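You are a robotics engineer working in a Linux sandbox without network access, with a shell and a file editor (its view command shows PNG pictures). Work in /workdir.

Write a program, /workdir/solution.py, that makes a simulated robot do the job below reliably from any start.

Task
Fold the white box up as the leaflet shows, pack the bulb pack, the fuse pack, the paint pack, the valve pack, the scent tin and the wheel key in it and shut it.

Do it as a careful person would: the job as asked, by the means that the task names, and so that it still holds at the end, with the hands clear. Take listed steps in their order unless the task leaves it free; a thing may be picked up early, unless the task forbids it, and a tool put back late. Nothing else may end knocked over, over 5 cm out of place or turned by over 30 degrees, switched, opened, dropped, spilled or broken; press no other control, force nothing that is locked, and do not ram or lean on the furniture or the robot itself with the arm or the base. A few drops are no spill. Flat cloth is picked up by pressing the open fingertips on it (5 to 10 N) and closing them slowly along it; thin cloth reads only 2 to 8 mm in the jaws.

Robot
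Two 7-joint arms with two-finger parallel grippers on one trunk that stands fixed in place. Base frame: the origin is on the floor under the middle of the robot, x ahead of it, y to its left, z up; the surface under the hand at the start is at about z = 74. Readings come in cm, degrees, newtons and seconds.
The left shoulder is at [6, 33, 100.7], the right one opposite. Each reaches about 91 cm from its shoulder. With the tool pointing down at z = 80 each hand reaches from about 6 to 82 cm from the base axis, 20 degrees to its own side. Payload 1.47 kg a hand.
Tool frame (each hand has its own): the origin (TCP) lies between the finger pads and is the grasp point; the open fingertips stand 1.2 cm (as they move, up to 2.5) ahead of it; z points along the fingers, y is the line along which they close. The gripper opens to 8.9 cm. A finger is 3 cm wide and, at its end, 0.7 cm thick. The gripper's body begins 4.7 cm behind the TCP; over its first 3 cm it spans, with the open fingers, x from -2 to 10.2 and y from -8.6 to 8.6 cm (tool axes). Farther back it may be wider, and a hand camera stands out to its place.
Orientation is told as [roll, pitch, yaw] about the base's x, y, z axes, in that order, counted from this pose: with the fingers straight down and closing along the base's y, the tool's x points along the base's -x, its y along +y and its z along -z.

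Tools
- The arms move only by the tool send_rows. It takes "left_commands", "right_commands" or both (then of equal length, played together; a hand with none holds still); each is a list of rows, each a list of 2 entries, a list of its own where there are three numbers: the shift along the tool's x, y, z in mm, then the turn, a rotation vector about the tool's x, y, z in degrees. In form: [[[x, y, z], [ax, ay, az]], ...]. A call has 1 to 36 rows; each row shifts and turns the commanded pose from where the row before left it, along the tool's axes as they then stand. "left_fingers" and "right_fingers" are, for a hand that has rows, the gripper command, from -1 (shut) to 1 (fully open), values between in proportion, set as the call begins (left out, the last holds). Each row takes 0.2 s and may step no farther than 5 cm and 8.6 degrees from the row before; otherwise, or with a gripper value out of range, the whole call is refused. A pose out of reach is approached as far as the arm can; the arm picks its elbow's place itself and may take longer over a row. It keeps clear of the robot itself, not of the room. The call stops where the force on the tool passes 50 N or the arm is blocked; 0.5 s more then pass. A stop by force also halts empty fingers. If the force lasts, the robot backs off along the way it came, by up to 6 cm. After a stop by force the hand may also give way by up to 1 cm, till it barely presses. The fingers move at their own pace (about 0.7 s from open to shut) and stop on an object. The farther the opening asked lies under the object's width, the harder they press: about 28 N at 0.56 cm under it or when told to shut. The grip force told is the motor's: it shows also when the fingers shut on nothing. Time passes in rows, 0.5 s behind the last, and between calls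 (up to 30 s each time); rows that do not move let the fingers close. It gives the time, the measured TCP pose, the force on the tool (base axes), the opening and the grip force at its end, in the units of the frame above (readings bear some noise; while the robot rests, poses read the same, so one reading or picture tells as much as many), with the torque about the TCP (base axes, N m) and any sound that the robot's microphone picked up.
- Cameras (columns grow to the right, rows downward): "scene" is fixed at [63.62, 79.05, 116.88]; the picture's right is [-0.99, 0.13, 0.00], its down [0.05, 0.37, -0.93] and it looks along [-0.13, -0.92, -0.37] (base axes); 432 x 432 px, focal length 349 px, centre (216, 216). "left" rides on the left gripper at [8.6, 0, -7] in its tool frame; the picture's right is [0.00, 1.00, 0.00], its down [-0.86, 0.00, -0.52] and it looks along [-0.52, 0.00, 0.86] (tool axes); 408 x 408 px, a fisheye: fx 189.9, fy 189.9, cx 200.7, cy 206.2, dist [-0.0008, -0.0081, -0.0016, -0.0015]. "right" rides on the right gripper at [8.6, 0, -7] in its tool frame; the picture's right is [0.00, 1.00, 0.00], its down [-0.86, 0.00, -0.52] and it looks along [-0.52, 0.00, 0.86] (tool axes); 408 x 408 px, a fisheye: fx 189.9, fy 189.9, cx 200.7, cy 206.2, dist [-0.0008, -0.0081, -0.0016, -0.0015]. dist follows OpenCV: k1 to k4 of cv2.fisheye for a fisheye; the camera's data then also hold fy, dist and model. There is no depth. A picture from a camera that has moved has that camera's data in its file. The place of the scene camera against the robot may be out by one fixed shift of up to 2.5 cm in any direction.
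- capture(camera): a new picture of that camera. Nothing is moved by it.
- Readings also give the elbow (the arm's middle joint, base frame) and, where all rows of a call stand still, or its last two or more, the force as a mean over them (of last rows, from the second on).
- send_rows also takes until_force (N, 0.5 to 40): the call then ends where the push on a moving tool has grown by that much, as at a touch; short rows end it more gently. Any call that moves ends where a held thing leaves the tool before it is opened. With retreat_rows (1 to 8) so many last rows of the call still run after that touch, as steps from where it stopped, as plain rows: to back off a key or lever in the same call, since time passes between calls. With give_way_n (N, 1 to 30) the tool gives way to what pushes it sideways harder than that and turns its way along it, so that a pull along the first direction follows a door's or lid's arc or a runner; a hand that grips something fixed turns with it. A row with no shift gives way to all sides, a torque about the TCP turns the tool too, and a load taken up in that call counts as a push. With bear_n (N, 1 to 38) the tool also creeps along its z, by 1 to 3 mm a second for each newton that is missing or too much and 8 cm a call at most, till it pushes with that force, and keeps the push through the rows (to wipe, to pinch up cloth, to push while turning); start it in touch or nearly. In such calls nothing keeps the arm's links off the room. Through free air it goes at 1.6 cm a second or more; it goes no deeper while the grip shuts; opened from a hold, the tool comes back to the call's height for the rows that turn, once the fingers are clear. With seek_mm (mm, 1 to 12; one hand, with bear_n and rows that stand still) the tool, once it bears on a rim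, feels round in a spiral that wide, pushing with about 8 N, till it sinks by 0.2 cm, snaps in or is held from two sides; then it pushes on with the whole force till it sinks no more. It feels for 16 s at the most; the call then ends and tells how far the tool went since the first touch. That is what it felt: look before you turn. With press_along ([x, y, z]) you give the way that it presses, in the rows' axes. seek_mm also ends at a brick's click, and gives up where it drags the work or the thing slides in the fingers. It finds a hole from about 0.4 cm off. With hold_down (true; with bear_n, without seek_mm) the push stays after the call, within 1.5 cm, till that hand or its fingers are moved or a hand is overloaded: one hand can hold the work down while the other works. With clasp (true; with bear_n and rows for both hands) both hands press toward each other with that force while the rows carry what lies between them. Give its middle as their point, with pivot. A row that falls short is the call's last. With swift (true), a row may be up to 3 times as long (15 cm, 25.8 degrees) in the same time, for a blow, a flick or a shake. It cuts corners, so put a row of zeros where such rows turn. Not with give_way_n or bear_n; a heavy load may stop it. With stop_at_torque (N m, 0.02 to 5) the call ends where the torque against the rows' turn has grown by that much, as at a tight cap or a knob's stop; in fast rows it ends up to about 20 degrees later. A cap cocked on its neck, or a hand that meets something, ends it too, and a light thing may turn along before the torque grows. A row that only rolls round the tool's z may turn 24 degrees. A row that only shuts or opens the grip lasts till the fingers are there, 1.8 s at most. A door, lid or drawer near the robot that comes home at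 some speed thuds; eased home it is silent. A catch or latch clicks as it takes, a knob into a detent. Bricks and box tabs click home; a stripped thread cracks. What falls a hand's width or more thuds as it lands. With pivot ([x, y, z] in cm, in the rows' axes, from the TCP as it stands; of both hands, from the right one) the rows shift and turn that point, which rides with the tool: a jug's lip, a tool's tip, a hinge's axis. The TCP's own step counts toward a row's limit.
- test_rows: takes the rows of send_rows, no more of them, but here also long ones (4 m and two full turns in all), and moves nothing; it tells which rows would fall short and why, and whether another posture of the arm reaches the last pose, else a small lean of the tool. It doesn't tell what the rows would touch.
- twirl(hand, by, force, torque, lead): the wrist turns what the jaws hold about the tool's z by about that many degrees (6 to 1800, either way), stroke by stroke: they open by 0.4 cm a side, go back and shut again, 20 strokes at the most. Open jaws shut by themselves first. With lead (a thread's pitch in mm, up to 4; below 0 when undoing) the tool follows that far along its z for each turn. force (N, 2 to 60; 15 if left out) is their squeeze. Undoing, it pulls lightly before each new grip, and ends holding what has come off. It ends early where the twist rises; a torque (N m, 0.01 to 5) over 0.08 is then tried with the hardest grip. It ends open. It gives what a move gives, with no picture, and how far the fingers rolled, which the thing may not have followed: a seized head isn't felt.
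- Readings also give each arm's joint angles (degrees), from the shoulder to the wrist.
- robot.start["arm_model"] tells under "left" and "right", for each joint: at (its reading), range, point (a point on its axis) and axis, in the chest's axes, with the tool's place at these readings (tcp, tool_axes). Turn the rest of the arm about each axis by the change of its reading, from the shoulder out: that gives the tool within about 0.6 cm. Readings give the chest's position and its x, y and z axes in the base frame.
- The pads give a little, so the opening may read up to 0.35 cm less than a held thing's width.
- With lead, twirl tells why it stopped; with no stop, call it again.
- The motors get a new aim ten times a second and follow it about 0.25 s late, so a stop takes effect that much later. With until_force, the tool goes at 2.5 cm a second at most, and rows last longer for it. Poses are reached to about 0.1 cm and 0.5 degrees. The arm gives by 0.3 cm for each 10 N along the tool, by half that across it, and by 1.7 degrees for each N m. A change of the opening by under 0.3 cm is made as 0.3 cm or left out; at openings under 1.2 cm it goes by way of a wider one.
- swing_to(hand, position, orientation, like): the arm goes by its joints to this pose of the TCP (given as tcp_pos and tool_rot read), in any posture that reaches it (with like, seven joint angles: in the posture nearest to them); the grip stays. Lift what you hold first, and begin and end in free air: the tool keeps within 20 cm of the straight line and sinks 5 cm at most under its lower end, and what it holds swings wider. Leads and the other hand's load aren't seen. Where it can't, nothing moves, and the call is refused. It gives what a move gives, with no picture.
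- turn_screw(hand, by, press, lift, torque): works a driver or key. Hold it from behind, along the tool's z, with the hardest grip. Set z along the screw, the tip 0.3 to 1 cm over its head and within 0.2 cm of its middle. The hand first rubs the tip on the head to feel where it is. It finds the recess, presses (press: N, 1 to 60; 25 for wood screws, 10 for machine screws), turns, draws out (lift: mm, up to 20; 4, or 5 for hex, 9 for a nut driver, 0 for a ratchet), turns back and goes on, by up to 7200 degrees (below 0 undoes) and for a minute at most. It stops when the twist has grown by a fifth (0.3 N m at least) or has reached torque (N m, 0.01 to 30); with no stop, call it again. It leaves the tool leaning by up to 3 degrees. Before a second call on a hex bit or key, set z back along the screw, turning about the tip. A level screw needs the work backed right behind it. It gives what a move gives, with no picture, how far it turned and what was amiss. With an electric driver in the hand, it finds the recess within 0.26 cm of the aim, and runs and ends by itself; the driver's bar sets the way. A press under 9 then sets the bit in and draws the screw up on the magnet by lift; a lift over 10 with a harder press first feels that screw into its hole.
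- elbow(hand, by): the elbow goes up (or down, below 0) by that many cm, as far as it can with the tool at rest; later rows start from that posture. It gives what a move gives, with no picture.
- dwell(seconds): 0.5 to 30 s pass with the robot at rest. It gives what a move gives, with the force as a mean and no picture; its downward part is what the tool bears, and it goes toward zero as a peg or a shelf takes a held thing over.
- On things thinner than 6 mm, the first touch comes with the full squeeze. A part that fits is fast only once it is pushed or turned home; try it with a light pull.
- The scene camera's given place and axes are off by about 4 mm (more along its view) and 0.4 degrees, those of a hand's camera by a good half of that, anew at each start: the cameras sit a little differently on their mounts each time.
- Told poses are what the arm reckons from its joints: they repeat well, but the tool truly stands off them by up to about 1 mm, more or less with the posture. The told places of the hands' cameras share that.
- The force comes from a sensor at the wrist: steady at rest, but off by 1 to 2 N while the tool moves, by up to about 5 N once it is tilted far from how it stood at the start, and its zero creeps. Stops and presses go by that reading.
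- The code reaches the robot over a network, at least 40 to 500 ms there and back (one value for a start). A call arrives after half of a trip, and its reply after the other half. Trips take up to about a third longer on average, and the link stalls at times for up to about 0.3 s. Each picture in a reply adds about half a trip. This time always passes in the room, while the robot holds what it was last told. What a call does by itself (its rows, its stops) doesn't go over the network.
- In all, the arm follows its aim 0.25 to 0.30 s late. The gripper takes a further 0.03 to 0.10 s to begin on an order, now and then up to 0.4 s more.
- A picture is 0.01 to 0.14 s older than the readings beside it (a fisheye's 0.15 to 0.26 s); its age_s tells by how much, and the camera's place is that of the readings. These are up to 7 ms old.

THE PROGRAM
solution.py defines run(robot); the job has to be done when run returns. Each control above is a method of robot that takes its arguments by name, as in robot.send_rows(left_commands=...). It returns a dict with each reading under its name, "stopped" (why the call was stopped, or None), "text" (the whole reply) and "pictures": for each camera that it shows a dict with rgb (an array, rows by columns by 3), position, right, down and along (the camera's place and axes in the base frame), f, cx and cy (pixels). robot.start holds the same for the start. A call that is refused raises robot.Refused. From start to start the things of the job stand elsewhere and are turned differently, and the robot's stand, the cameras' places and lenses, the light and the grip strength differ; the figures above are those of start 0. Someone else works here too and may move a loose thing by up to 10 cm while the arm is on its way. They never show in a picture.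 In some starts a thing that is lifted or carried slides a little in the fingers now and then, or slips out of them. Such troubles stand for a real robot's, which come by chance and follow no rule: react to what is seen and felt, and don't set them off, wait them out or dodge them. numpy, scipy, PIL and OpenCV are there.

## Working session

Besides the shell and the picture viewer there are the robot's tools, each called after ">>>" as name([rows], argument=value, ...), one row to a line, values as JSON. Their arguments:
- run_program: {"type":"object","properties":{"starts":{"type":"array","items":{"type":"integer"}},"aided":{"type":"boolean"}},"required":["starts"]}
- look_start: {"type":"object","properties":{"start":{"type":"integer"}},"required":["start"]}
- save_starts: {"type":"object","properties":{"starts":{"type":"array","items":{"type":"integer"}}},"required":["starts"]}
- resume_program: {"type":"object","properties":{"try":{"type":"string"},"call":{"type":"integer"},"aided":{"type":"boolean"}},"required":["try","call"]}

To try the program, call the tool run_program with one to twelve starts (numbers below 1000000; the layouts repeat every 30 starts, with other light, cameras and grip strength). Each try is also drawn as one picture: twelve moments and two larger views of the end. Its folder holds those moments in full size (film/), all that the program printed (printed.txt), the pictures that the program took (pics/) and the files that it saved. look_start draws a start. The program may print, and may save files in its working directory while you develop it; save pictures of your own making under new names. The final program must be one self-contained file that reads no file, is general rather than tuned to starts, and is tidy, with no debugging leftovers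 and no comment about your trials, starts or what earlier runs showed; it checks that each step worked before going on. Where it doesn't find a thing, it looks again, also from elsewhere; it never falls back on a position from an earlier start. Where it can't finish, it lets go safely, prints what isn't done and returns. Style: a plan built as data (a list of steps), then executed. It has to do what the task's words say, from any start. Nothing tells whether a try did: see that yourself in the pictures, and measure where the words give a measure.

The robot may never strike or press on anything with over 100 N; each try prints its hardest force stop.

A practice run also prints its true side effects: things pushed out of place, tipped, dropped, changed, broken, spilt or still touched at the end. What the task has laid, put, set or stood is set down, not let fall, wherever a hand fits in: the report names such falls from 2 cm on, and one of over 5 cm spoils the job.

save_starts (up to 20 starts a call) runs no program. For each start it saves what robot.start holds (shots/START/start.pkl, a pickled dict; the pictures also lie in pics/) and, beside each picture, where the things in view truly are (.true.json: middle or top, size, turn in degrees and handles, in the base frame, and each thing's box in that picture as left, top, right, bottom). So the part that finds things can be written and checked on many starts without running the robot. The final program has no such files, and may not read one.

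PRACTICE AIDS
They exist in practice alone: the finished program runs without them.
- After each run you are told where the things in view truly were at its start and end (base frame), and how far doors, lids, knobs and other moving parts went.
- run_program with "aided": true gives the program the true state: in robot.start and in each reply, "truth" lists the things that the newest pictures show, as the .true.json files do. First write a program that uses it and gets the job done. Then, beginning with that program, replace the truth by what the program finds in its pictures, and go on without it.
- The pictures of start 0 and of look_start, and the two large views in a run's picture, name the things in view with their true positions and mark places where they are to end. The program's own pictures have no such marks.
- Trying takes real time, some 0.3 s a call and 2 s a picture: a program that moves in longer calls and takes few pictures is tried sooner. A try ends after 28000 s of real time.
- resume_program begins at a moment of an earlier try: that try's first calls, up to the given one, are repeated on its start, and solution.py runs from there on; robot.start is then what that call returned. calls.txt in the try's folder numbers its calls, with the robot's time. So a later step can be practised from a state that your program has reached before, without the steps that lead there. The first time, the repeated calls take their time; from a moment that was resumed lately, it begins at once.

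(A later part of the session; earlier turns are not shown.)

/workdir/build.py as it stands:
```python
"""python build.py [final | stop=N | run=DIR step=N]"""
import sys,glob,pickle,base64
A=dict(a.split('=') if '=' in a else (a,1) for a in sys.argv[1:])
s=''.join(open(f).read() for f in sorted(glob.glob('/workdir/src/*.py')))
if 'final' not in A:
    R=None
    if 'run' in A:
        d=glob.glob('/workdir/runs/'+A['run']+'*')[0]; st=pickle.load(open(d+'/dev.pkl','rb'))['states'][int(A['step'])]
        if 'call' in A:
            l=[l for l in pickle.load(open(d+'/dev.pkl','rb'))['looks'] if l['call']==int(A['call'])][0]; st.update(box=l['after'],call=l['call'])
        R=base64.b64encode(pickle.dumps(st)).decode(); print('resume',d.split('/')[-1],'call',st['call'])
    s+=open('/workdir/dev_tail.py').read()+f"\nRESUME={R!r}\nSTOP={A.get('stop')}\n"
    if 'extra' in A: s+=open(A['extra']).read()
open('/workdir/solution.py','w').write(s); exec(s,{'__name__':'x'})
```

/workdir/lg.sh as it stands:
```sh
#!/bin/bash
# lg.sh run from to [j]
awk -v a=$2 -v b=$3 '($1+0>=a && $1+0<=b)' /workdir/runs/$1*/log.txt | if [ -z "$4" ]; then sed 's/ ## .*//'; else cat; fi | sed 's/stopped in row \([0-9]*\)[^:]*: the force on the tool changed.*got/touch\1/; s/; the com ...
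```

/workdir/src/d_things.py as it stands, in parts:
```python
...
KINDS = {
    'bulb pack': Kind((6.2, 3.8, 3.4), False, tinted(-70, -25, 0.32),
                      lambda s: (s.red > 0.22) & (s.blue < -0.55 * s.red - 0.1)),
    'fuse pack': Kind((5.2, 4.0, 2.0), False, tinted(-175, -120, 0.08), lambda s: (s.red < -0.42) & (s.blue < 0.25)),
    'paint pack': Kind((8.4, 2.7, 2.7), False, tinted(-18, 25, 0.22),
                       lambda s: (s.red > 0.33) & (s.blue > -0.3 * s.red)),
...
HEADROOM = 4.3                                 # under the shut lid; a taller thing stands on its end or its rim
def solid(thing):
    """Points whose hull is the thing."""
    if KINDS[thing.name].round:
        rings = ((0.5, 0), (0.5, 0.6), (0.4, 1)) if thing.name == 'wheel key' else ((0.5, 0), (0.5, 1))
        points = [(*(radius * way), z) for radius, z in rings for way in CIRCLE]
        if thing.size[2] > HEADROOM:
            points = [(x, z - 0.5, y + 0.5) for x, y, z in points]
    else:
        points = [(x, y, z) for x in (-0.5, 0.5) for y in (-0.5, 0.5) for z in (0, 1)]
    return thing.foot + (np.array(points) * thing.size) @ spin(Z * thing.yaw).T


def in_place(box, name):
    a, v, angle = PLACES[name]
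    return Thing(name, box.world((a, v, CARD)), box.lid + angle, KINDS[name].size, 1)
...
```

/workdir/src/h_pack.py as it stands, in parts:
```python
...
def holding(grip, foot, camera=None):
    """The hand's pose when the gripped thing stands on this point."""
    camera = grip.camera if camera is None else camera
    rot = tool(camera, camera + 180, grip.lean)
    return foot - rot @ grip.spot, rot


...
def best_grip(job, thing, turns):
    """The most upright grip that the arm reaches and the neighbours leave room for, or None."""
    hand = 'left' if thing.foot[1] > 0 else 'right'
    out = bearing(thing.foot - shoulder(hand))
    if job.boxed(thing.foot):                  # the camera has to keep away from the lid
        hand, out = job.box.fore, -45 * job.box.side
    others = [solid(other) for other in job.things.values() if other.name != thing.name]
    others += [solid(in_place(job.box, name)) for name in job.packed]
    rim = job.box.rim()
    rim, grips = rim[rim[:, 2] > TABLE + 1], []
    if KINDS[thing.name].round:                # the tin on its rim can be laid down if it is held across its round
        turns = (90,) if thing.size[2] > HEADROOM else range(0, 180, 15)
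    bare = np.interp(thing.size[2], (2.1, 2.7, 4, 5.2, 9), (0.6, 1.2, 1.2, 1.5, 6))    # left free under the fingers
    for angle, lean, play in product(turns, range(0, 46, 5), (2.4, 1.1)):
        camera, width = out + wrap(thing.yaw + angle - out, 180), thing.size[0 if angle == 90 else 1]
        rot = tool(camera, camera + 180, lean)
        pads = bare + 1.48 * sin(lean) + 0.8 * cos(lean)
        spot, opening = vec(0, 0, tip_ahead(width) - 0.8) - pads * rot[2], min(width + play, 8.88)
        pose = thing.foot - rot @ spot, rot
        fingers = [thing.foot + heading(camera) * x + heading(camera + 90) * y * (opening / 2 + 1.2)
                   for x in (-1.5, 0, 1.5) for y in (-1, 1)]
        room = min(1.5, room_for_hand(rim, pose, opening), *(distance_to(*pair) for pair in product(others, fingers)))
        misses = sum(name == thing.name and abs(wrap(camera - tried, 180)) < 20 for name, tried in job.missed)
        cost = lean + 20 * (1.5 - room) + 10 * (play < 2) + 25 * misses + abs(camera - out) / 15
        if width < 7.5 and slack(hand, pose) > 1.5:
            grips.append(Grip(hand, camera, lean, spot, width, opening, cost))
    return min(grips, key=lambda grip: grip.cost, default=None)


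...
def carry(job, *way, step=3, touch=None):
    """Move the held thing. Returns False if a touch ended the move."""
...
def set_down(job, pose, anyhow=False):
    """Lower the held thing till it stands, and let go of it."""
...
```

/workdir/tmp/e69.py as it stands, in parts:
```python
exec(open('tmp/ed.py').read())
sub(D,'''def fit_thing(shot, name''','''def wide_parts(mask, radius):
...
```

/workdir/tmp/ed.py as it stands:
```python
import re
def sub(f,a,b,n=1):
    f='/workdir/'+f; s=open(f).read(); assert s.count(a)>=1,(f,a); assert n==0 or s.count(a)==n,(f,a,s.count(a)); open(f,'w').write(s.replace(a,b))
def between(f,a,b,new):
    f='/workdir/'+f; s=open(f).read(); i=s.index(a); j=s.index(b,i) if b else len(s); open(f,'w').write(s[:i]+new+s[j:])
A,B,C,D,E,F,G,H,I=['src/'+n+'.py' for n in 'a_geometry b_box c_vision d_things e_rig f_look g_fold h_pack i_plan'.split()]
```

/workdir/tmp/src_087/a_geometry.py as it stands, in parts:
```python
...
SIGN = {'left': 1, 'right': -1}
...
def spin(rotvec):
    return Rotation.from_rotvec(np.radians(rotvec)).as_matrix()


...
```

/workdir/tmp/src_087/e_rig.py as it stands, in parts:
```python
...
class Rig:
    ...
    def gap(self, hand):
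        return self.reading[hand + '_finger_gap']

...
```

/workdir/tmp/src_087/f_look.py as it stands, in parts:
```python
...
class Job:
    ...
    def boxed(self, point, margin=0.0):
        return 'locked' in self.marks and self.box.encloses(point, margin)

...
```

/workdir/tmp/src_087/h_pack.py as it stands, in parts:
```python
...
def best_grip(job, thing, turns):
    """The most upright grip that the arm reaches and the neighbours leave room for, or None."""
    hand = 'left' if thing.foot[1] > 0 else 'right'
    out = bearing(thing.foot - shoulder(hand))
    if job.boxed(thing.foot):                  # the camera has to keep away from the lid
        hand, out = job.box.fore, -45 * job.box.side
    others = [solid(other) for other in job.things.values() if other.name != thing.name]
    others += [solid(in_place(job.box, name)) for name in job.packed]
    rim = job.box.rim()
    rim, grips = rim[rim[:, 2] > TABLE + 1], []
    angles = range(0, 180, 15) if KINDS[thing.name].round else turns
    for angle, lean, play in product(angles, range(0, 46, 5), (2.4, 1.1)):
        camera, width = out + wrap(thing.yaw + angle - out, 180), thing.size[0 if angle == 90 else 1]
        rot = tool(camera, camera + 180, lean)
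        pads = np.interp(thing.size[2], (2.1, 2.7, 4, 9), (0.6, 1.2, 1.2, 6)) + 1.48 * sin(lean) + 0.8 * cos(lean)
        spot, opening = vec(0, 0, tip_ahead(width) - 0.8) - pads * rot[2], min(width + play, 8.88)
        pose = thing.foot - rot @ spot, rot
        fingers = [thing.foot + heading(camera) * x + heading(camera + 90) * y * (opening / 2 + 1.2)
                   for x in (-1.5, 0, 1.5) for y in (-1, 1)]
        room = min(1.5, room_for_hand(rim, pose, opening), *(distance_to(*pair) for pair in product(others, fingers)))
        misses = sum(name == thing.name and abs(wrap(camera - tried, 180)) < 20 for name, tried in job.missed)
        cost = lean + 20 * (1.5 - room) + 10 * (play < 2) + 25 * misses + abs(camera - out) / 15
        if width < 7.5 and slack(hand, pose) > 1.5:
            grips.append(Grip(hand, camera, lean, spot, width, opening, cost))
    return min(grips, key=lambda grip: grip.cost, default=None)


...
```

```bash
cd /workdir && python - <<'E'
exec(open('tmp/ed.py').read())
sub(H,"""    if KINDS[thing.name].round:                # the tin on its rim can be laid down if it is held across its round
        turns = (90,) if thing.size[2] > HEADROOM else range(0, 180, 15)
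""","""    angles = range(0, 180, 15) if KINDS[thing.name].round and thing.size[2] < HEADROOM else turns
""")
sub(H,"product(turns, range(0, 46, 5), (2.4, 1.1))","product(angles, range(0, 46, 5), (2.4, 1.1))")
sub(H,"""    if thing.size[2] > HEADROOM:
        thing = thing._replace(size=KINDS[name].size)
        point, rot = holding(grip._replace(lean=grip.lean + 55), foot + Z * 1.3, camera)
    elif name == 'scent tin' and job.rig.gap(grip.hand) < 4:
        rot = rot @ spin(X * 40 * SIGN[grip.hand])
    carry(job, (point + Z * min(height, 3), rot))
    set_down(job, (point, rot))
    job.things[name] = thing._replace(foot=foot, yaw=thing.yaw + camera - grip.camera)
""","""    if name == 'scent tin' and job.rig.gap(grip.hand) < 4:     # held by its faces
        rot = rot @ spin(X * 40 * SIGN[grip.hand])
    elif thing.size[2] > HEADROOM:
        point, rot = holding(grip._replace(lean=grip.lean + 55), foot + Z * 1.3, camera)
    carry(job, (point + Z * min(height, 3), rot))
    set_down(job, (point, rot))
    size = KINDS[name].size if thing.size[2] > HEADROOM else thing.size
    job.things[name] = thing._replace(foot=foot, yaw=thing.yaw + camera - grip.camera, size=size)
""")
E
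python build.py run=089_start146 step=22
```

```text
resume 089_start146 call 588
```

>>> resume_program(try="089_start146", call=588)

```text
start 146: the program ran to its end; ended at 2213 s after 482 calls; force stops 0; side effects: none; picture: runs/093_start146/film.png
truly, at the start (base frame, cm): white box middle [60.1, -18.7, 74.1], turned 24.0 degrees; bulb pack middle [51.1, -60.3, 75.7], turned -130.0 degrees; white box inside top [60.1, -18.5, 74.3], turned 24.0 degrees; fuse pack middle [58.5, -51.6, 75.0], turned -142.0 degrees; paint pack middle [50.6, -42.6, 75.3], turned 167.0 degrees; valve pack middle [75.1, 12.4, 75.1], turned -63.0 degrees; scent tin middle [49.9, 30.3, 75.3], turned 77.0 degrees; wheel key middle [47.4, 21.3, 75.8], turned -169.0 degrees; white box lid flap middle [47.6, 8.9, 74.1], turned to 0.0 degrees (shut 90.0, open 0.0); white box lid middle [51.6, 0.1, 74.1], turned to -0.0 degrees (shut 90.0, open 0.0); white box left lid wing middle [40.9, -4.4, 74.1], turned to 0.0 degrees (shut 90.0, open 0.0); white box right lid wing middle [62.0, 5.2, 74.1], turned to 0.0 degrees (shut 90.0, open 0.0); white box left front ear middle [53.2, -33.6, 74.1], turned to -0.0 degrees (shut 90.0, open 0.0); white box back wall middle [55.7, -9.0, 74.1], turned to -0.0 degrees (shut 90.0, open 0.0); white box left back ear middle [44.4, -14.3, 74.1], turned to 0.0 degrees (shut 90.0, open 0.0); white box left side middle [48.7, -23.9, 74.1], turned to 0.0 degrees (shut 90.0, open 0.0)
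truly, at the end (base frame, cm): white box middle [52.7, -9.0, 74.1], turned 0.0 degrees; bulb pack middle [58.3, -11.2, 76.0], turned 91.0 degrees; white box inside top [52.7, -8.8, 74.3], turned 0.0 degrees; fuse pack middle [51.9, -4.6, 75.3], turned 179.0 degrees; paint pack middle [46.1, -10.5, 75.6], turned 91.0 degrees; valve pack middle [51.7, -11.1, 75.4], turned 90.0 degrees; scent tin middle [55.9, -72.3, 76.6], turned -37.0 degrees; wheel key middle [46.0, -4.0, 76.1], turned 123.0 degrees; white box lid flap middle [52.6, 13.6, 89.7], turned to 56.5 degrees (shut 90.0, open 0.0); white box left lid wing middle [42.9, 7.3, 84.2], turned to 89.8 degrees (shut 90.0, open 0.0); white box lid middle [52.6, 8.3, 82.6], turned to 0.1 degrees (shut 90.0, open 0.0); white box wall top middle [52.7, -16.9, 79.0], turned to 89.9 degrees (shut 90.0, open 0.0); white box front wall middle [52.7, -17.2, 76.6], turned to 89.4 degrees (shut 90.0, open 0.0); white box inner wall middle [52.7, -16.5, 76.6], turned to 89.3 degrees (shut 90.0, open 0.0); white box right lid wing middle [62.2, 7.4, 84.1], turned to 92.4 degrees (shut 90.0, open 0.0); white box left side middle [42.5, -9.1, 76.6], turned to 89.3 degrees (shut 90.0, open 0.0)
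truly, parts that move: white box lid flap turns from 90 (shut) to 0 (open) degrees: 0 at the start, 0 to 56.5 on the way, 56.5 at the end; white box lid turns from 90 (shut) to 0 (open) degrees: -0 at the start, -0 to 0.1 on the way, 0.1 at the end; white box left lid wing turns from 90 (shut) to 0 (open) degrees: 0 at the start, 0 to 89.8 on the way, 89.8 at the end; white box right lid wing turns from 90 (shut) to 0 (open) degrees: 0 at the start, 0 to 92.4 on the way, 92.4 at the end; white box left front ear turns from 90 (shut) to 0 (open) degrees: -0 at the start, -0 to 89.6 on the way, 89.6 at the end; white box back wall turns from 90 (shut) to 0 (open) degrees: -0 at the start, -0 to 42.5 on the way, 42.5 at the end; white box left back ear turns from 90 (shut) to 0 (open) degrees: 0 at the start, 0 to 85.5 on the way, 85.5 at the end; white box left side turns from 90 (shut) to 0 (open) degrees: 0 at the start, 0 to 89.3 on the way, 89.3 at the end
FAILED at 23 shut the lid t=2213 troubles 1
```

```bash
cd /workdir && cut -c1-100 runs/093_start146/notes.txt | grep -v confirm; W=170 ./lg.sh 093_start146 16 52 | grep -v capture | sed -E 's/ l p\[[^|]*\| //' | grep -v " l\*" | head -30; grep "^---\|capture" runs/093_start146/log.txt | awk '{printf "%s ", ($2=="capture")? $1 substr($4,2,1) : "|" $2 $NF}' | cut -c1-400
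```

```text
[22 c15 t1345] pack the wheel key ag0.66 (11.5 -9.0 90.3) FW=90 WT=90 IW=90 BW=42 FL=57 fS=90 fFE=90
[23 c41 t1392] pack the scent tin ag0.71 (11.5 -9.0 90.3) fBE=87 in:p,v,w,b,f
[23 c110 t1514] pack the scent tin ag0.71 (11.5 -9.0 90.3)  in:p,v,w,b,f
[23 c179 t1636] pack the scent tin ag0.72 (11.5 -9.0 90.3)  in:p,v,w,b,f
[23 c250 t1762] pack the scent tin ag0.71 (11.5 -9.0 90.3)  in:p,v,w,b,f
[23 c327 t1908] pack the scent tin ag0.70 (11.5 -9.0 90.3)  in:p,v,w,b,f
  TROUBLE at 387: the scent tin is not where it was
[23 c401 t2049] pack the scent tin ag0.71 (11.5 -9.0 90.3)  in:p,v,w,b,f
[23 c478 t2206] pack the scent tin ag0.71 (11.5 -9.0 90.3)  in:p,v,w,b,f
FAILED at 23 shut the lid
17 t=1355r* p[50.25, -6.04, 97.28] F[-0.1, -0.3, 0.2] g3.81/0.0 
19 t=1358r* p[58.69, -5.1, 84.99] F[0.0, -0.2, 0.1] g3.81/0.1 
20 t=1361r* p[58.76, -5.05, 79.33] F[0.0, 0.0, 0.4] g3.81/0.7 touch2
21 t=1362r* p[58.71, -5.11, 79.52] F[-0.1, -0.4, 0.2] g3.81/0.0 
22 t=1364r* p[58.71, -5.11, 79.52] F[-0.1, -0.3, 0.5] g2.67/17.5 
23 t=1365r* p[58.7, -5.1, 86.37] F[0.1, -0.2, -0.2] g2.67/18.5 
24 t=1369r* p[70.9, -30.05, 82.31] F[-0.1, 0.2, -0.1] g2.67/18.3 
25 t=1371r* p[70.89, -30.09, 81.0] F[0.8, -1.0, 0.3] g2.67/18.1 
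26 t=1372r* p[70.9, -30.09, 79.14] F[1.0, -0.5, 1.2] g2.67/18.2 
27 t=1374r* p[70.9, -30.09, 79.13] F[0.9, -0.6, 1.3] g2.67/18.7 touch3
28 t=1375r* p[70.9, -30.09, 79.13] F[0.9, -0.7, 1.0] g3.63/0.0 
29 t=1377r* p[70.93, -30.05, 88.19] F[1.2, -0.9, 1.2] g3.6/0.0 
42 t=1395r* p[61.33, -33.02, 105.01] F[-0.4, -0.2, 0.0] g0.0/20.9 
43 t=1397r p[45.97, -21.96, 105.01] F[0.3, -0.3, 0.4] g0.0/20.5 
45 t=1403r* p[62.32, -35.89, 87.02] F[0.0, -0.2, 0.3] g5.07/0.1 
47 t=1406r* p[70.78, -34.09, 83.16] F[0.1, -0.3, 0.4] g5.07/0.0 
48 t=1409r* p[70.75, -34.13, 78.16] F[0.2, -0.4, 0.4] g5.07/0.1 
49 t=1412r* p[70.76, -34.14, 78.17] F[-0.4, -0.4, 2.3] g2.67/18.6 
50 t=1413r* p[70.78, -34.11, 82.26] F[-0.1, -0.4, -0.9] g2.67/17.4 
51 t=1414r* p[71.0, -34.14, 82.38] F[0.0, -0.5, -0.3] g2.67/18.2 
52 t=1416r* p[70.99, -34.15, 81.05] F[0.9, -0.8, 1.1] g2.67/18.3 
|22#0 3l 14r 15l |23#0 18r 31r 32l 34r 35l 37l 38r 40l 41r |23#1 46r 61r 64r 67r 82r 85r 88r 100r 101l 103r 104l 106l 107r 109l 110r |23#2 115r 130r 133r 136r 151r 154r 157r 169r 170l 172r 173l 175l 176r 178l 179r |23#3 184r 199r 202r 205r 220r 225r 228r 240r 241l 243r 244l 246l 247r 249l 250r |23#4 255r 270r 275r 280r 295r 300r 305r 317r 318l 320r 321l 323l 324r 326l 327r |23#5 332r 347r 352r 357
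```

```bash
cd /workdir && python - <<'E'
exec(open('tmp/ed.py').read())
sub(H,"""    angles = range(0, 180, 15) if KINDS[thing.name].round and thing.size[2] < HEADROOM else turns
""","""    if KINDS[thing.name].round and thing.size[2] < HEADROOM:
        turns = range(0, 180, 15)
    elif KINDS[thing.name].round and not job.boxed(thing.foot):                # held by its faces, it can't be laid down
        turns = (90,)
""")
sub(H,"product(angles, range(0, 46, 5), (2.4, 1.1))","product(turns, range(0, 46, 5), (2.4, 1.1))")
sub(H,"""    if name == 'scent tin' and job.rig.gap(grip.hand) < 4:     # held by its faces
        rot = rot @ spin(X * 40 * SIGN[grip.hand])
    elif thing.size[2] > HEADROOM:
        point, rot = holding(grip._replace(lean=grip.lean + 55), foot + Z * 1.3, camera)
    carry(job, (point + Z * min(height, 3), rot))
    set_down(job, (point, rot))
    size = KINDS[name].size if thing.size[2] > HEADROOM else thing.size
    job.things[name] = thing._replace(foot=foot, yaw=thing.yaw + camera - grip.camera, size=size)
""","""    if thing.size[2] > HEADROOM and not (KINDS[name].round and grip.width < 4):
        thing = thing._replace(size=KINDS[name].size)
        point, rot = holding(grip._replace(lean=grip.lean + 55), foot + Z * 1.3, camera)
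    carry(job, (point + Z * min(height, 3), rot))
    set_down(job, (point, rot))
    job.things[name] = thing._replace(foot=foot, yaw=thing.yaw + camera - grip.camera)
""")
sub(H,"not job.boxed(thing.foot):                # held by its faces, it can't be laid down","not job.boxed(thing.foot):    # held by its faces, it can't be laid down")
E
awk 'length>120{print FILENAME": "FNR}' src/*.py; python build.py run=089_start146 step=22
```

```text
resume 089_start146 call 588
```

>>> resume_program(try="089_start146", call=588)

```text
start 146: the program ran to its end; ended at 1718 s after 214 calls; force stops 0; side effects: none; picture: runs/094_start146/film.png
truly, at the start (base frame, cm): white box middle [60.1, -18.7, 74.1], turned 24.0 degrees; bulb pack middle [51.1, -60.3, 75.7], turned -130.0 degrees; white box inside top [60.1, -18.5, 74.3], turned 24.0 degrees; fuse pack middle [58.5, -51.6, 75.0], turned -142.0 degrees; paint pack middle [50.6, -42.6, 75.3], turned 167.0 degrees; valve pack middle [75.1, 12.4, 75.1], turned -63.0 degrees; scent tin middle [49.9, 30.3, 75.3], turned 77.0 degrees; wheel key middle [47.4, 21.3, 75.8], turned -169.0 degrees; white box lid flap middle [47.6, 8.9, 74.1], turned to 0.0 degrees (shut 90.0, open 0.0); white box lid middle [51.6, 0.1, 74.1], turned to -0.0 degrees (shut 90.0, open 0.0); white box left lid wing middle [40.9, -4.4, 74.1], turned to 0.0 degrees (shut 90.0, open 0.0); white box right lid wing middle [62.0, 5.2, 74.1], turned to 0.0 degrees (shut 90.0, open 0.0); white box left front ear middle [53.2, -33.6, 74.1], turned to -0.0 degrees (shut 90.0, open 0.0); white box back wall middle [55.7, -9.0, 74.1], turned to -0.0 degrees (shut 90.0, open 0.0); white box left back ear middle [44.4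, -14.3, 74.1], turned to 0.0 degrees (shut 90.0, open 0.0); white box left side middle [48.7, -23.9, 74.1], turned to 0.0 degrees (shut 90.0, open 0.0)
truly, at the end (base frame, cm): white box inside top [52.7, -8.8, 74.3], turned 0.0 degrees; white box wall top middle [52.8, -16.9, 79.0], turned to 89.9 degrees (shut 90.0, open 0.0); white box front wall middle [52.8, -17.2, 76.6], turned to 89.4 degrees (shut 90.0, open 0.0); white box inner wall middle [52.8, -16.5, 76.6], turned to 89.3 degrees (shut 90.0, open 0.0); white box lid flap middle [52.8, -16.0, 76.4], turned to 84.9 degrees (shut 90.0, open 0.0); white box lid middle [52.7, -8.3, 78.6], turned to 94.7 degrees (shut 90.0, open 0.0); white box left side middle [42.6, -9.1, 76.6], turned to 89.6 degrees (shut 90.0, open 0.0); white box right lid wing middle [62.4, -8.5, 76.8], turned to 91.9 degrees (shut 90.0, open 0.0); white box right side middle [62.9, -9.0, 76.6], turned to 89.6 degrees (shut 90.0, open 0.0); white box back wall middle [52.7, -0.7, 76.6], turned to 87.5 degrees (shut 90.0, open 0.0)
truly, parts that move: white box lid flap turns from 90 (shut) to 0 (open) degrees: 0 at the start, 0 to 98.5 on the way, 84.9 at the end; white box lid turns from 90 (shut) to 0 (open) degrees: -0 at the start, -0 to 94.7 on the way, 94.7 at the end; white box left lid wing turns from 90 (shut) to 0 (open) degrees: 0 at the start, 0 to 89.8 on the way, 89.7 at the end; white box right lid wing turns from 90 (shut) to 0 (open) degrees: 0 at the start, 0 to 92.4 on the way, 91.9 at the end; white box left front ear turns from 90 (shut) to 0 (open) degrees: -0 at the start, -0 to -0 on the way, -0 at the end; white box back wall turns from 90 (shut) to 0 (open) degrees: -0 at the start, -0 to 90.5 on the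 way, 87.5 at the end; white box left back ear turns from 90 (shut) to 0 (open) degrees: 0 at the start, 0 to 90.7 on the way, 89.5 at the end; white box left side turns from 90 (shut) to 0 (open) degrees: 0 at the start, 0 to 89.6 on the way, 89.6 at the end
ALL DONE t=1718 troubles 3
```

```bash
cd /workdir; cut -c1-100 runs/094_start146/notes.txt | grep -v confirm; for r in 089_start136:513 089_start135:440 089_start138:489 089_start139:15 089_start143:18; do echo "== $r"; n=${r#*:}; W=175 ./lg.sh ${r%:*} $((n-2)) $n | grep -v capture; done
```

```text
  TROUBLE at 10: a thing slipped out of the fingers
[22 c33 t1361] pack the wheel key ag0.72 (11.5 -9.0 90.3) FW=90 WT=90 IW=90 BW=43 FL=57 fS=90 fFE=90
  TROUBLE at 44: the place for a thing is not free
[22 c54 t1403] pack the scent tin ag0.62 (11.5 -9.0 90.3)  in:v,p,f,b
[22 c89 t1461] pack the scent tin ag0.72 (11.5 -9.0 90.3) fBE=87 in:v,p,f,b
[22 c124 t1538] pack the scent tin ag0.63 (11.5 -9.0 90.3)  in:v,p,f,s,b
  TROUBLE at 134: a thing slipped out of the fingers
[22 c148 t1580] pack the wheel key ag0.71 (11.5 -9.0 90.3)  in:v,p,f,s,b
[22 c178 t1639] pack the wheel key ag0.67 (11.5 -9.0 90.4)  in:v,p,w,f,s,b
[23 c210 t1706] shut the lid ag0.87 (11.5 -8.9 90.2) BW=88 LID=94 in:v,p,w,f,s,b
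ALL DONE
== 089_start136:513
511 t=1133 l* p[53.02, 18.23, 81.85] F[-0.5, 1.1, 0.7] g6.79/0.1 | r p[47.46, -11.02, 90.91] F[0.4, -0.4, 0.3] g0.0/22.3 
512 t=1137 l p[52.99, 18.25, 81.83] F[-0.1, 1.0, 0.7] g6.79/0.1 | r* p[52.97, -18.51, 83.0] F[2.4, 0.2, 2.2] g0.0/23.2 
513 t=1139 l p[52.99, 18.25, 81.83] F[-0.2, 0.9, 0.7] g6.79/0.0 | r* p[52.95, -18.47, 80.38] F[2.6, -0.5, 2.4] g0.0/22.8 
== 089_start135:440
439 t=968 l p[42.05, 42.14, 100.84] F[0.1, -0.3, -0.2] g0.0/23.0 | r* p[47.46, -39.15, 80.04] F[-0.2, 0.3, -0.4] g7.6/0.0 
440 t=970 l p[42.04, 42.14, 100.84] F[-0.3, -0.3, -0.3] g0.0/22.7 | r* p[47.35, -39.13, 77.67] F[-0.4, 0.5, 1.1] g7.6/0.3 touch1
== 089_start138:489
488 t=1110 l p[41.99, 42.01, 101.0] F[-0.4, 0.5, -1.0] g0.0/23.3 | r* p[52.61, -12.02, 84.8] F[0.3, 0.0, 0.5] g4.9/0.1 
489 t=1113 l p[41.99, 42.01, 101.0] F[-0.6, 0.2, -1.0] g0.0/22.6 | r* p[52.6, -12.03, 79.98] F[-0.1, -0.3, 1.8] g4.9/0.0 touch2
== 089_start139:15
14 t=29 l p[41.99, 42.0, 101.04] F[0.1, 0.0, 0.0] g0.0/22.7 | r* p[54.16, -30.88, 81.61] F[-0.2, -0.1, -0.2] g8.66/0.1 
15 t=32 l p[41.99, 42.0, 101.03] F[0.1, -0.1, 0.0] g0.0/22.8 | r* p[54.19, -30.78, 78.75] F[0.0, -0.2, 0.8] g8.66/0.5 touch2
== 089_start143:18
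16 t=31 l p[41.99, 41.99, 101.0] F[-0.2, -0.1, 0.0] g0.0/22.7 | r* p[45.84, -31.93, 77.75] F[0.3, 0.4, 0.3] g2.2/0.1 
17 t=33 l p[41.99, 41.99, 101.0] F[-0.1, -0.1, -0.1] g0.0/22.5 | r* p[45.84, -31.93, 77.75] F[0.2, 0.3, 0.3] g1.8/0.1 
18 t=35 l p[41.99, 41.99, 101.0] F[-0.2, 0.0, -0.1] g0.0/22.4 | r* p[45.84, -31.93, 77.75] F[0.1, 0.2, 0.3] g5.12/0.1 
```

```bash
cd /workdir && tail -8 runs/089_start136/notes.txt | cut -c1-110; W=170 ./lg.sh 094_start146 36 50 | grep -v capture | sed -E 's/ l p\[[^|]*\| //' | grep -v " l\*"; grep -B1 -A3 "TROUBLE at 447" runs/089_start138/notes.txt | cut -c1-90
```

```text
[20 c479 t1050] pack the valve pack ag0.67 (11.6 -9.0 89.8)  in:f,b,p,v
[21 c494 t1087] pack the scent tin ag0.67 (11.7 -8.9 89.7)  in:v,p,f,b,s
[22 c509 t1125] pack the wheel key ag0.69 (11.7 -9.0 89.7)  in:v,p,w,f,b,s
  TROUBLE at 513: the fingers did not land on the card
[23 c524 t1180] shut the lid ag0.73 (11.7 -8.3 89.8) nW=84 in:v,p,w,f,b,s
   confirm c534 ag0.66 d[0.02 0.6 ] 0.0
[23 c557 t1268] shut the lid ag0.83 (11.7 -8.2 89.2) BW=90 LID=88 FL=62 in:v,p,w,f,b,s
ALL DONE
37 t=1373r* p[58.88, -5.04, 85.1] F[0.0, -0.4, 0.6] g3.81/0.1 
38 t=1376r* p[58.83, -5.03, 79.32] F[-0.5, -0.3, 3.0] g3.81/0.0 touch2
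39 t=1377r* p[58.82, -5.08, 79.52] F[-0.1, -0.5, 0.2] g3.81/0.0 
40 t=1379r* p[58.82, -5.07, 79.52] F[-0.1, -0.5, 0.4] g2.73/18.1 
41 t=1381r* p[58.72, -5.15, 86.33] F[0.1, 0.0, -0.2] g2.73/17.8 
42 t=1384r* p[71.1, -30.06, 82.2] F[0.1, -0.1, -0.5] g2.67/17.9 
43 t=1385r* p[71.12, -30.01, 80.98] F[0.3, -0.5, 0.2] g2.67/17.5 
44 t=1387r* p[71.1, -30.03, 79.7] F[0.2, -0.2, 0.6] g2.67/16.2 touch1
45 t=1391r* p[58.71, -5.02, 81.76] F[0.4, -0.4, 0.7] g2.67/16.4 
46 t=1393r* p[58.71, -5.02, 80.67] F[0.0, -0.1, -0.1] g2.67/16.2 
47 t=1394r* p[58.74, -5.0, 79.98] F[-0.2, -0.2, 0.3] g2.67/15.8 touch6
48 t=1396r* p[58.74, -5.0, 79.98] F[0.0, -0.2, 0.0] g3.63/0.1 
49 t=1398r* p[58.68, -5.03, 89.03] F[0.3, 0.0, 0.3] g3.63/0.1 
[20 c437 t1001] pack the valve pack ag0.68 (11.6 -9.0 89.6)  in:v,b,p,f
  TROUBLE at 447: a thing slipped out of the fingers
[21 c461 t1045] pack the scent tin ag0.70 (11.6 -9.1 89.6)  in:v,b,p,f
[21 c476 t1080] pack the scent tin ag0.68 (11.7 -9.0 89.4)  in:s,p,v,f
  TROUBLE at 489: the fingers met something at the bulb pack
```

```bash
cd /workdir && rm -rf tmp/src_095 && cp -r src tmp/src_095 && python build.py final && cp solution.py tmp/final_095.py && md5sum solution.py && wc -l solution.py && (python -m pyflakes solution.py 2>&1 | head); awk 'length>120{print FNR}' solution.py; grep -n "open(\|pickle\|truth\|DEV\|print(" solution.py; python - <<'E'
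import ast,re
s=open('/workdir/solution.py').read(); t=ast.parse(s)
names=[n.name for n in ast.walk(t) if isinstance(n,(ast.FunctionDef,ast.ClassDef))]+[x.id for n in t.body if isinstance(n,ast.Assign) for tg in n.targets for x in ast.walk(tg) if isinstance(x,ast.Name)]
print('used once only:',[n for n in names if len(re.findall(r'\b'+n+r'\b',s))<2])
E
```

```text
e8e8935b9f0d646e32a6a41fb34f8148  solution.py
1743 solution.py
python3.13: No module named pyflakes
1716:        print(f'While trying to {step.what}: {trouble}.')
1742:    print(f'Not done: {undone}.' if undone else 'The box is folded, packed and shut.')
used once only: []
```

>>> run_program(starts=[147,148,149,150,151,152,153,154,155,156,157,158])

```text
start 147: the program ran to its end; ended at 1324 s after 525 calls; force stops 0; side effects: none; picture: runs/095_start147/film.png
truly, at the start (base frame, cm): white box middle [62.8, -10.6, 74.1], turned -6.0 degrees; bulb pack middle [64.7, -43.4, 75.7], turned 31.0 degrees; white box inside top [62.8, -10.4, 74.3], turned -6.0 degrees; fuse pack middle [50.8, -33.8, 75.0], turned 93.0 degrees; paint pack middle [52.5, -43.8, 75.3], turned -121.0 degrees; valve pack middle [56.5, 37.6, 75.1], turned -151.0 degrees; scent tin middle [55.8, 27.1, 75.3], turned -106.0 degrees; wheel key middle [47.4, 19.8, 75.8], turned -37.0 degrees; white box left lid wing middle [53.4, 11.4, 74.1], turned to 0.0 degrees (shut 90.0, open 0.0); white box left back ear middle [51.4, 1.1, 74.1], turned to 0.0 degrees (shut 90.0, open 0.0); white box inner wall middle [61.2, -26.5, 74.1], turned to 0.0 degrees (shut 90.0, open 0.0); white box wall top middle [61.5, -23.9, 74.1], turned to -0.0 degrees (shut 90.0, open 0.0); white box front wall middle [61.8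, -21.1, 74.1], turned to -0.0 degrees (shut 90.0, open 0.0); white box left front ear middle [49.3, -20.0, 74.1], turned to -0.0 degrees (shut 90.0, open 0.0); white box lid middle [64.9, 9.9, 74.1], turned to 0.0 degrees (shut 90.0, open 0.0); white box left side middle [50.3, -9.4, 74.1], turned to 0.0 degrees (shut 90.0, open 0.0)
truly, at the end (base frame, cm): white box inside top [52.8, -9.0, 74.3], turned 0.0 degrees; white box wall top middle [52.8, -17.0, 79.0], turned to 89.0 degrees (shut 90.0, open 0.0); white box front wall middle [52.8, -17.4, 76.6], turned to 89.4 degrees (shut 90.0, open 0.0); white box inner wall middle [52.8, -16.6, 76.6], turned to 90.1 degrees (shut 90.0, open 0.0); white box lid flap middle [52.8, -16.2, 76.4], turned to 85.0 degrees (shut 90.0, open 0.0); white box lid middle [52.8, -8.5, 78.6], turned to 94.7 degrees (shut 90.0, open 0.0); white box left side middle [42.6, -9.1, 76.6], turned to 89.6 degrees (shut 90.0, open 0.0); white box right lid wing middle [62.4, -8.7, 76.8], turned to 92.4 degrees (shut 90.0, open 0.0); white box right side middle [63.0, -9.2, 76.6], turned to 89.6 degrees (shut 90.0, open 0.0); white box back wall middle [52.8, -0.9, 76.6], turned to 87.5 degrees (shut 90.0, open 0.0)
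truly, parts that move: white box left lid wing turns from 90 (shut) to 0 (open) degrees: 0 at the start, 0 to 150.1 on the way, 89.6 at the end; white box left back ear turns from 90 (shut) to 0 (open) degrees: 0 at the start, -7.5 to 147.7 on the way, 90 at the end; white box inner wall turns from 90 (shut) to 0 (open) degrees: 0 at the start, 0 to 109.1 on the way, 90.1 at the end; white box wall top turns from 90 (shut) to 0 (open) degrees: -0 at the start, -0 to 99.3 on the way, 89 at the end; white box front wall turns from 90 (shut) to 0 (open) degrees: -0 at the start, -0 to 90.6 on the way, 89.4 at the end; white box left front ear turns from 90 (shut) to 0 (open) degrees: -0 at the start, -7.5 to 140.2 on the way, 89.6 at the end; white box lid turns from 90 (shut) to 0 (open) degrees: 0 at the start, -1.5 to 94.7 on the way, 94.7 at the end; white box left side turns from 90 (shut) to 0 (open) degrees: 0 at the start, 0 to 138.1 on the way, 89.6 at the end
The box is folded, packed and shut.

start 148: the program ran to its end; ended at 1175 s after 549 calls; force stops 0; side effects: none; picture: runs/095_start148/film.png
truly, at the start (base frame, cm): white box middle [57.4, -12.4, 74.1], turned 5.0 degrees; bulb pack middle [68.1, -48.5, 75.7], turned -125.0 degrees; white box inside top [57.4, -12.2, 74.3], turned 5.0 degrees; fuse pack middle [79.0, -26.8, 75.0], turned -150.0 degrees; paint pack middle [61.0, -44.0, 75.3], turned 77.0 degrees; valve pack middle [66.8, 36.3, 75.1], turned 30.0 degrees; scent tin middle [54.1, 28.3, 75.3], turned -149.0 degrees; wheel key middle [69.3, 25.7, 75.8], turned 4.0 degrees; white box left lid wing middle [44.0, 7.4, 74.1], turned to 0.0 degrees (shut 90.0, open 0.0); white box lid flap middle [54.7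, 17.7, 74.1], turned to 0.0 degrees (shut 90.0, open 0.0); white box lid middle [55.5, 8.2, 74.1], turned to 0.0 degrees (shut 90.0, open 0.0); white box left back ear middle [43.9, -3.0, 74.1], turned to 0.0 degrees (shut 90.0, open 0.0); white box back wall middle [56.4, -1.9, 74.1], turned to -0.0 degrees (shut 90.0, open 0.0); white box right lid wing middle [67.0, 9.5, 74.1], turned to 0.0 degrees (shut 90.0, open 0.0); white box left side middle [44.9, -13.5, 74.1], turned to 0.0 degrees (shut 90.0, open 0.0); white box right back ear middle [68.9, -0.8, 74.1], turned to 0.0 degrees (shut 90.0, open 0.0)
truly, at the end (base frame, cm): white box inside top [52.8, -8.8, 74.3], turned 0.0 degrees; white box wall top middle [52.8, -16.8, 79.0], turned to 89.2 degrees (shut 90.0, open 0.0); white box front wall middle [52.8, -17.1, 76.6], turned to 89.4 degrees (shut 90.0, open 0.0); white box inner wall middle [52.8, -16.4, 76.6], turned to 90.0 degrees (shut 90.0, open 0.0); white box lid flap middle [52.8, -16.0, 76.4], turned to 85.0 degrees (shut 90.0, open 0.0); white box lid middle [52.8, -8.2, 78.6], turned to 94.7 degrees (shut 90.0, open 0.0); white box left side middle [42.7, -8.9, 76.6], turned to 89.6 degrees (shut 90.0, open 0.0); white box right lid wing middle [62.4, -8.5, 76.8], turned to 92.4 degrees (shut 90.0, open 0.0); white box right side middle [63.0, -9.0, 76.6], turned to 89.6 degrees (shut 90.0, open 0.0); white box back wall middle [52.8, -0.7, 76.6], turned to 87.5 degrees (shut 90.0, open 0.0)
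truly, parts that move: white box left lid wing turns from 90 (shut) to 0 (open) degrees: 0 at the start, 0 to 150.3 on the way, 89.7 at the end; white box lid flap turns from 90 (shut) to 0 (open) degrees: 0 at the start, -0.3 to 105.5 on the way, 85 at the end; white box lid turns from 90 (shut) to 0 (open) degrees: 0 at the start, -1.7 to 94.7 on the way, 94.7 at the end; white box left back ear turns from 90 (shut) to 0 (open) degrees: 0 at the start, -7.9 to 146.5 on the way, 89.5 at the end; white box back wall turns from 90 (shut) to 0 (open) degrees: -0 at the start, -0 to 90.5 on the way, 87.5 at the end; white box right lid wing turns from 90 (shut) to 0 (open) degrees: 0 at the start, 0 to 155.1 on the way, 92.4 at the end; white box left side turns from 90 (shut) to 0 (open) degrees: 0 at the start, 0 to 138.3 on the way, 89.6 at the end; white box right back ear turns from 90 (shut) to 0 (open) degrees: 0 at the start, -8 to 146.5 on the way, 89.4 at the end
The box is folded, packed and shut.

start 149: the program ran to its end; ended at 1253 s after 538 calls; force stops 0; side effects: none; picture: runs/095_start149/film.png
truly, at the start (base frame, cm): white box middle [55.7, -15.6, 74.1], turned 24.0 degrees; bulb pack middle [68.6, -38.5, 75.7], turned 17.0 degrees; white box inside top [55.6, -15.4, 74.3], turned 24.0 degrees; fuse pack middle [50.8, -40.0, 75.0], turned -20.0 degrees; paint pack middle [45.7, -48.7, 75.3], turned -14.0 degrees; valve pack middle [61.7, 19.8, 75.1], turned 75.0 degrees; scent tin middle [50.0, 41.4, 75.3], turned 117.0 degrees; wheel key middle [43.7, 25.4, 75.8], turned 161.0 degrees; white box left front ear middle [48.6, -30.5, 74.1], turned to -0.0 degrees (shut 90.0, open 0.0); white box left side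 middle [44.2, -20.7, 74.1], turned to 0.0 degrees (shut 90.0, open 0.0); white box lid flap middle [43.3, 12.0, 74.1], turned to 0.0 degrees (shut 90.0, open 0.0); white box front wall middle [60.0, -25.2, 74.1], turned to -0.0 degrees (shut 90.0, open 0.0); white box wall top middle [61.1, -27.7, 74.1], turned to -0.0 degrees (shut 90.0, open 0.0); white box inner wall middle [62.2, -30.2, 74.1], turned to -0.0 degrees (shut 90.0, open 0.0); white box lid middle [47.2, 3.2, 74.1], turned to -0.0 degrees (shut 90.0, open 0.0); white box right lid wing middle [57.6, 8.2, 74.1], turned to 0.0 degrees (shut 90.0, open 0.0)
truly, at the end (base frame, cm): white box inside top [47.6, -8.7, 74.3], turned 0.0 degrees; white box wall top middle [47.6, -16.8, 79.0], turned to 89.0 degrees (shut 90.0, open 0.0); white box front wall middle [47.6, -17.1, 76.6], turned to 89.4 degrees (shut 90.0, open 0.0); white box inner wall middle [47.6, -16.4, 76.6], turned to 90.1 degrees (shut 90.0, open 0.0); white box lid flap middle [47.6, -15.9, 76.3], turned to 84.8 degrees (shut 90.0, open 0.0); white box lid middle [47.6, -8.2, 78.6], turned to 94.9 degrees (shut 90.0, open 0.0); white box left side middle [37.5, -8.9, 76.6], turned to 89.7 degrees (shut 90.0, open 0.0); white box right side middle [57.8, -8.9, 76.6], turned to 89.7 degrees (shut 90.0, open 0.0); white box back wall middle [47.6, -0.6, 76.6], turned to 87.5 degrees (shut 90.0, open 0.0)
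truly, parts that move: white box left front ear turns from 90 (shut) to 0 (open) degrees: -0 at the start, -7.1 to 139.1 on the way, 89.6 at the end; white box left side turns from 90 (shut) to 0 (open) degrees: 0 at the start, 0 to 137.9 on the way, 89.7 at the end; white box lid flap turns from 90 (shut) to 0 (open) degrees: 0 at the start, -0.8 to 106.2 on the way, 84.8 at the end; white box front wall turns from 90 (shut) to 0 (open) degrees: -0 at the start, -0 to 91 on the way, 89.4 at the end; white box wall top turns from 90 (shut) to 0 (open) degrees: -0 at the start, -0 to 97.8 on the way, 89 at the end; white box inner wall turns from 90 (shut) to 0 (open) degrees: -0 at the start, -0 to 109.1 on the way, 90.1 at the end; white box lid turns from 90 (shut) to 0 (open) degrees: -0 at the start, -1.4 to 94.9 on the way, 94.9 at the end; white box right lid wing turns from 90 (shut) to 0 (open) degrees: 0 at the start, 0 to 156.7 on the way, 93.3 at the end
The box is folded, packed and shut.

start 150: the program ran to its end; ended at 1236 s after 569 calls; force stops 0; side effects: none; picture: runs/095_start150/film.png
truly, at the start (base frame, cm): white box middle [56.6, -8.9, 74.1], turned -25.0 degrees; bulb pack middle [50.1, -35.8, 75.7], turned 9.0 degrees; white box inside top [56.7, -8.7, 74.3], turned -25.0 degrees; fuse pack middle [73.3, -42.0, 75.0], turned -138.0 degrees; paint pack middle [58.9, -40.0, 75.3], turned 77.0 degrees; valve pack middle [46.9, 16.1, 75.1], turned -67.0 degrees; scent tin middle [44.0, 29.5, 75.3], turned 1.0 degrees; wheel key middle [58.3, 26.6, 75.8], turned 89.0 degrees; white box inner wall middle [49.9, -23.4, 74.1], turned to 0.0 degrees (shut 90.0, open 0.0); white box wall top middle [51.0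, -21.0, 74.1], turned to -0.0 degrees (shut 90.0, open 0.0); white box front wall middle [52.2, -18.5, 74.1], turned to -0.0 degrees (shut 90.0, open 0.0); white box left back ear middle [49.6, 5.9, 74.1], turned to 0.0 degrees (shut 90.0, open 0.0); white box right front ear middle [63.5, -23.9, 74.1], turned to -0.0 degrees (shut 90.0, open 0.0); white box left lid wing middle [54.8, 15.0, 74.1], turned to 0.0 degrees (shut 90.0, open 0.0); white box left front ear middle [40.7, -13.4, 74.1], turned to -0.0 degrees (shut 90.0, open 0.0); white box left side middle [45.2, -3.6, 74.1], turned to 0.0 degrees (shut 90.0, open 0.0)
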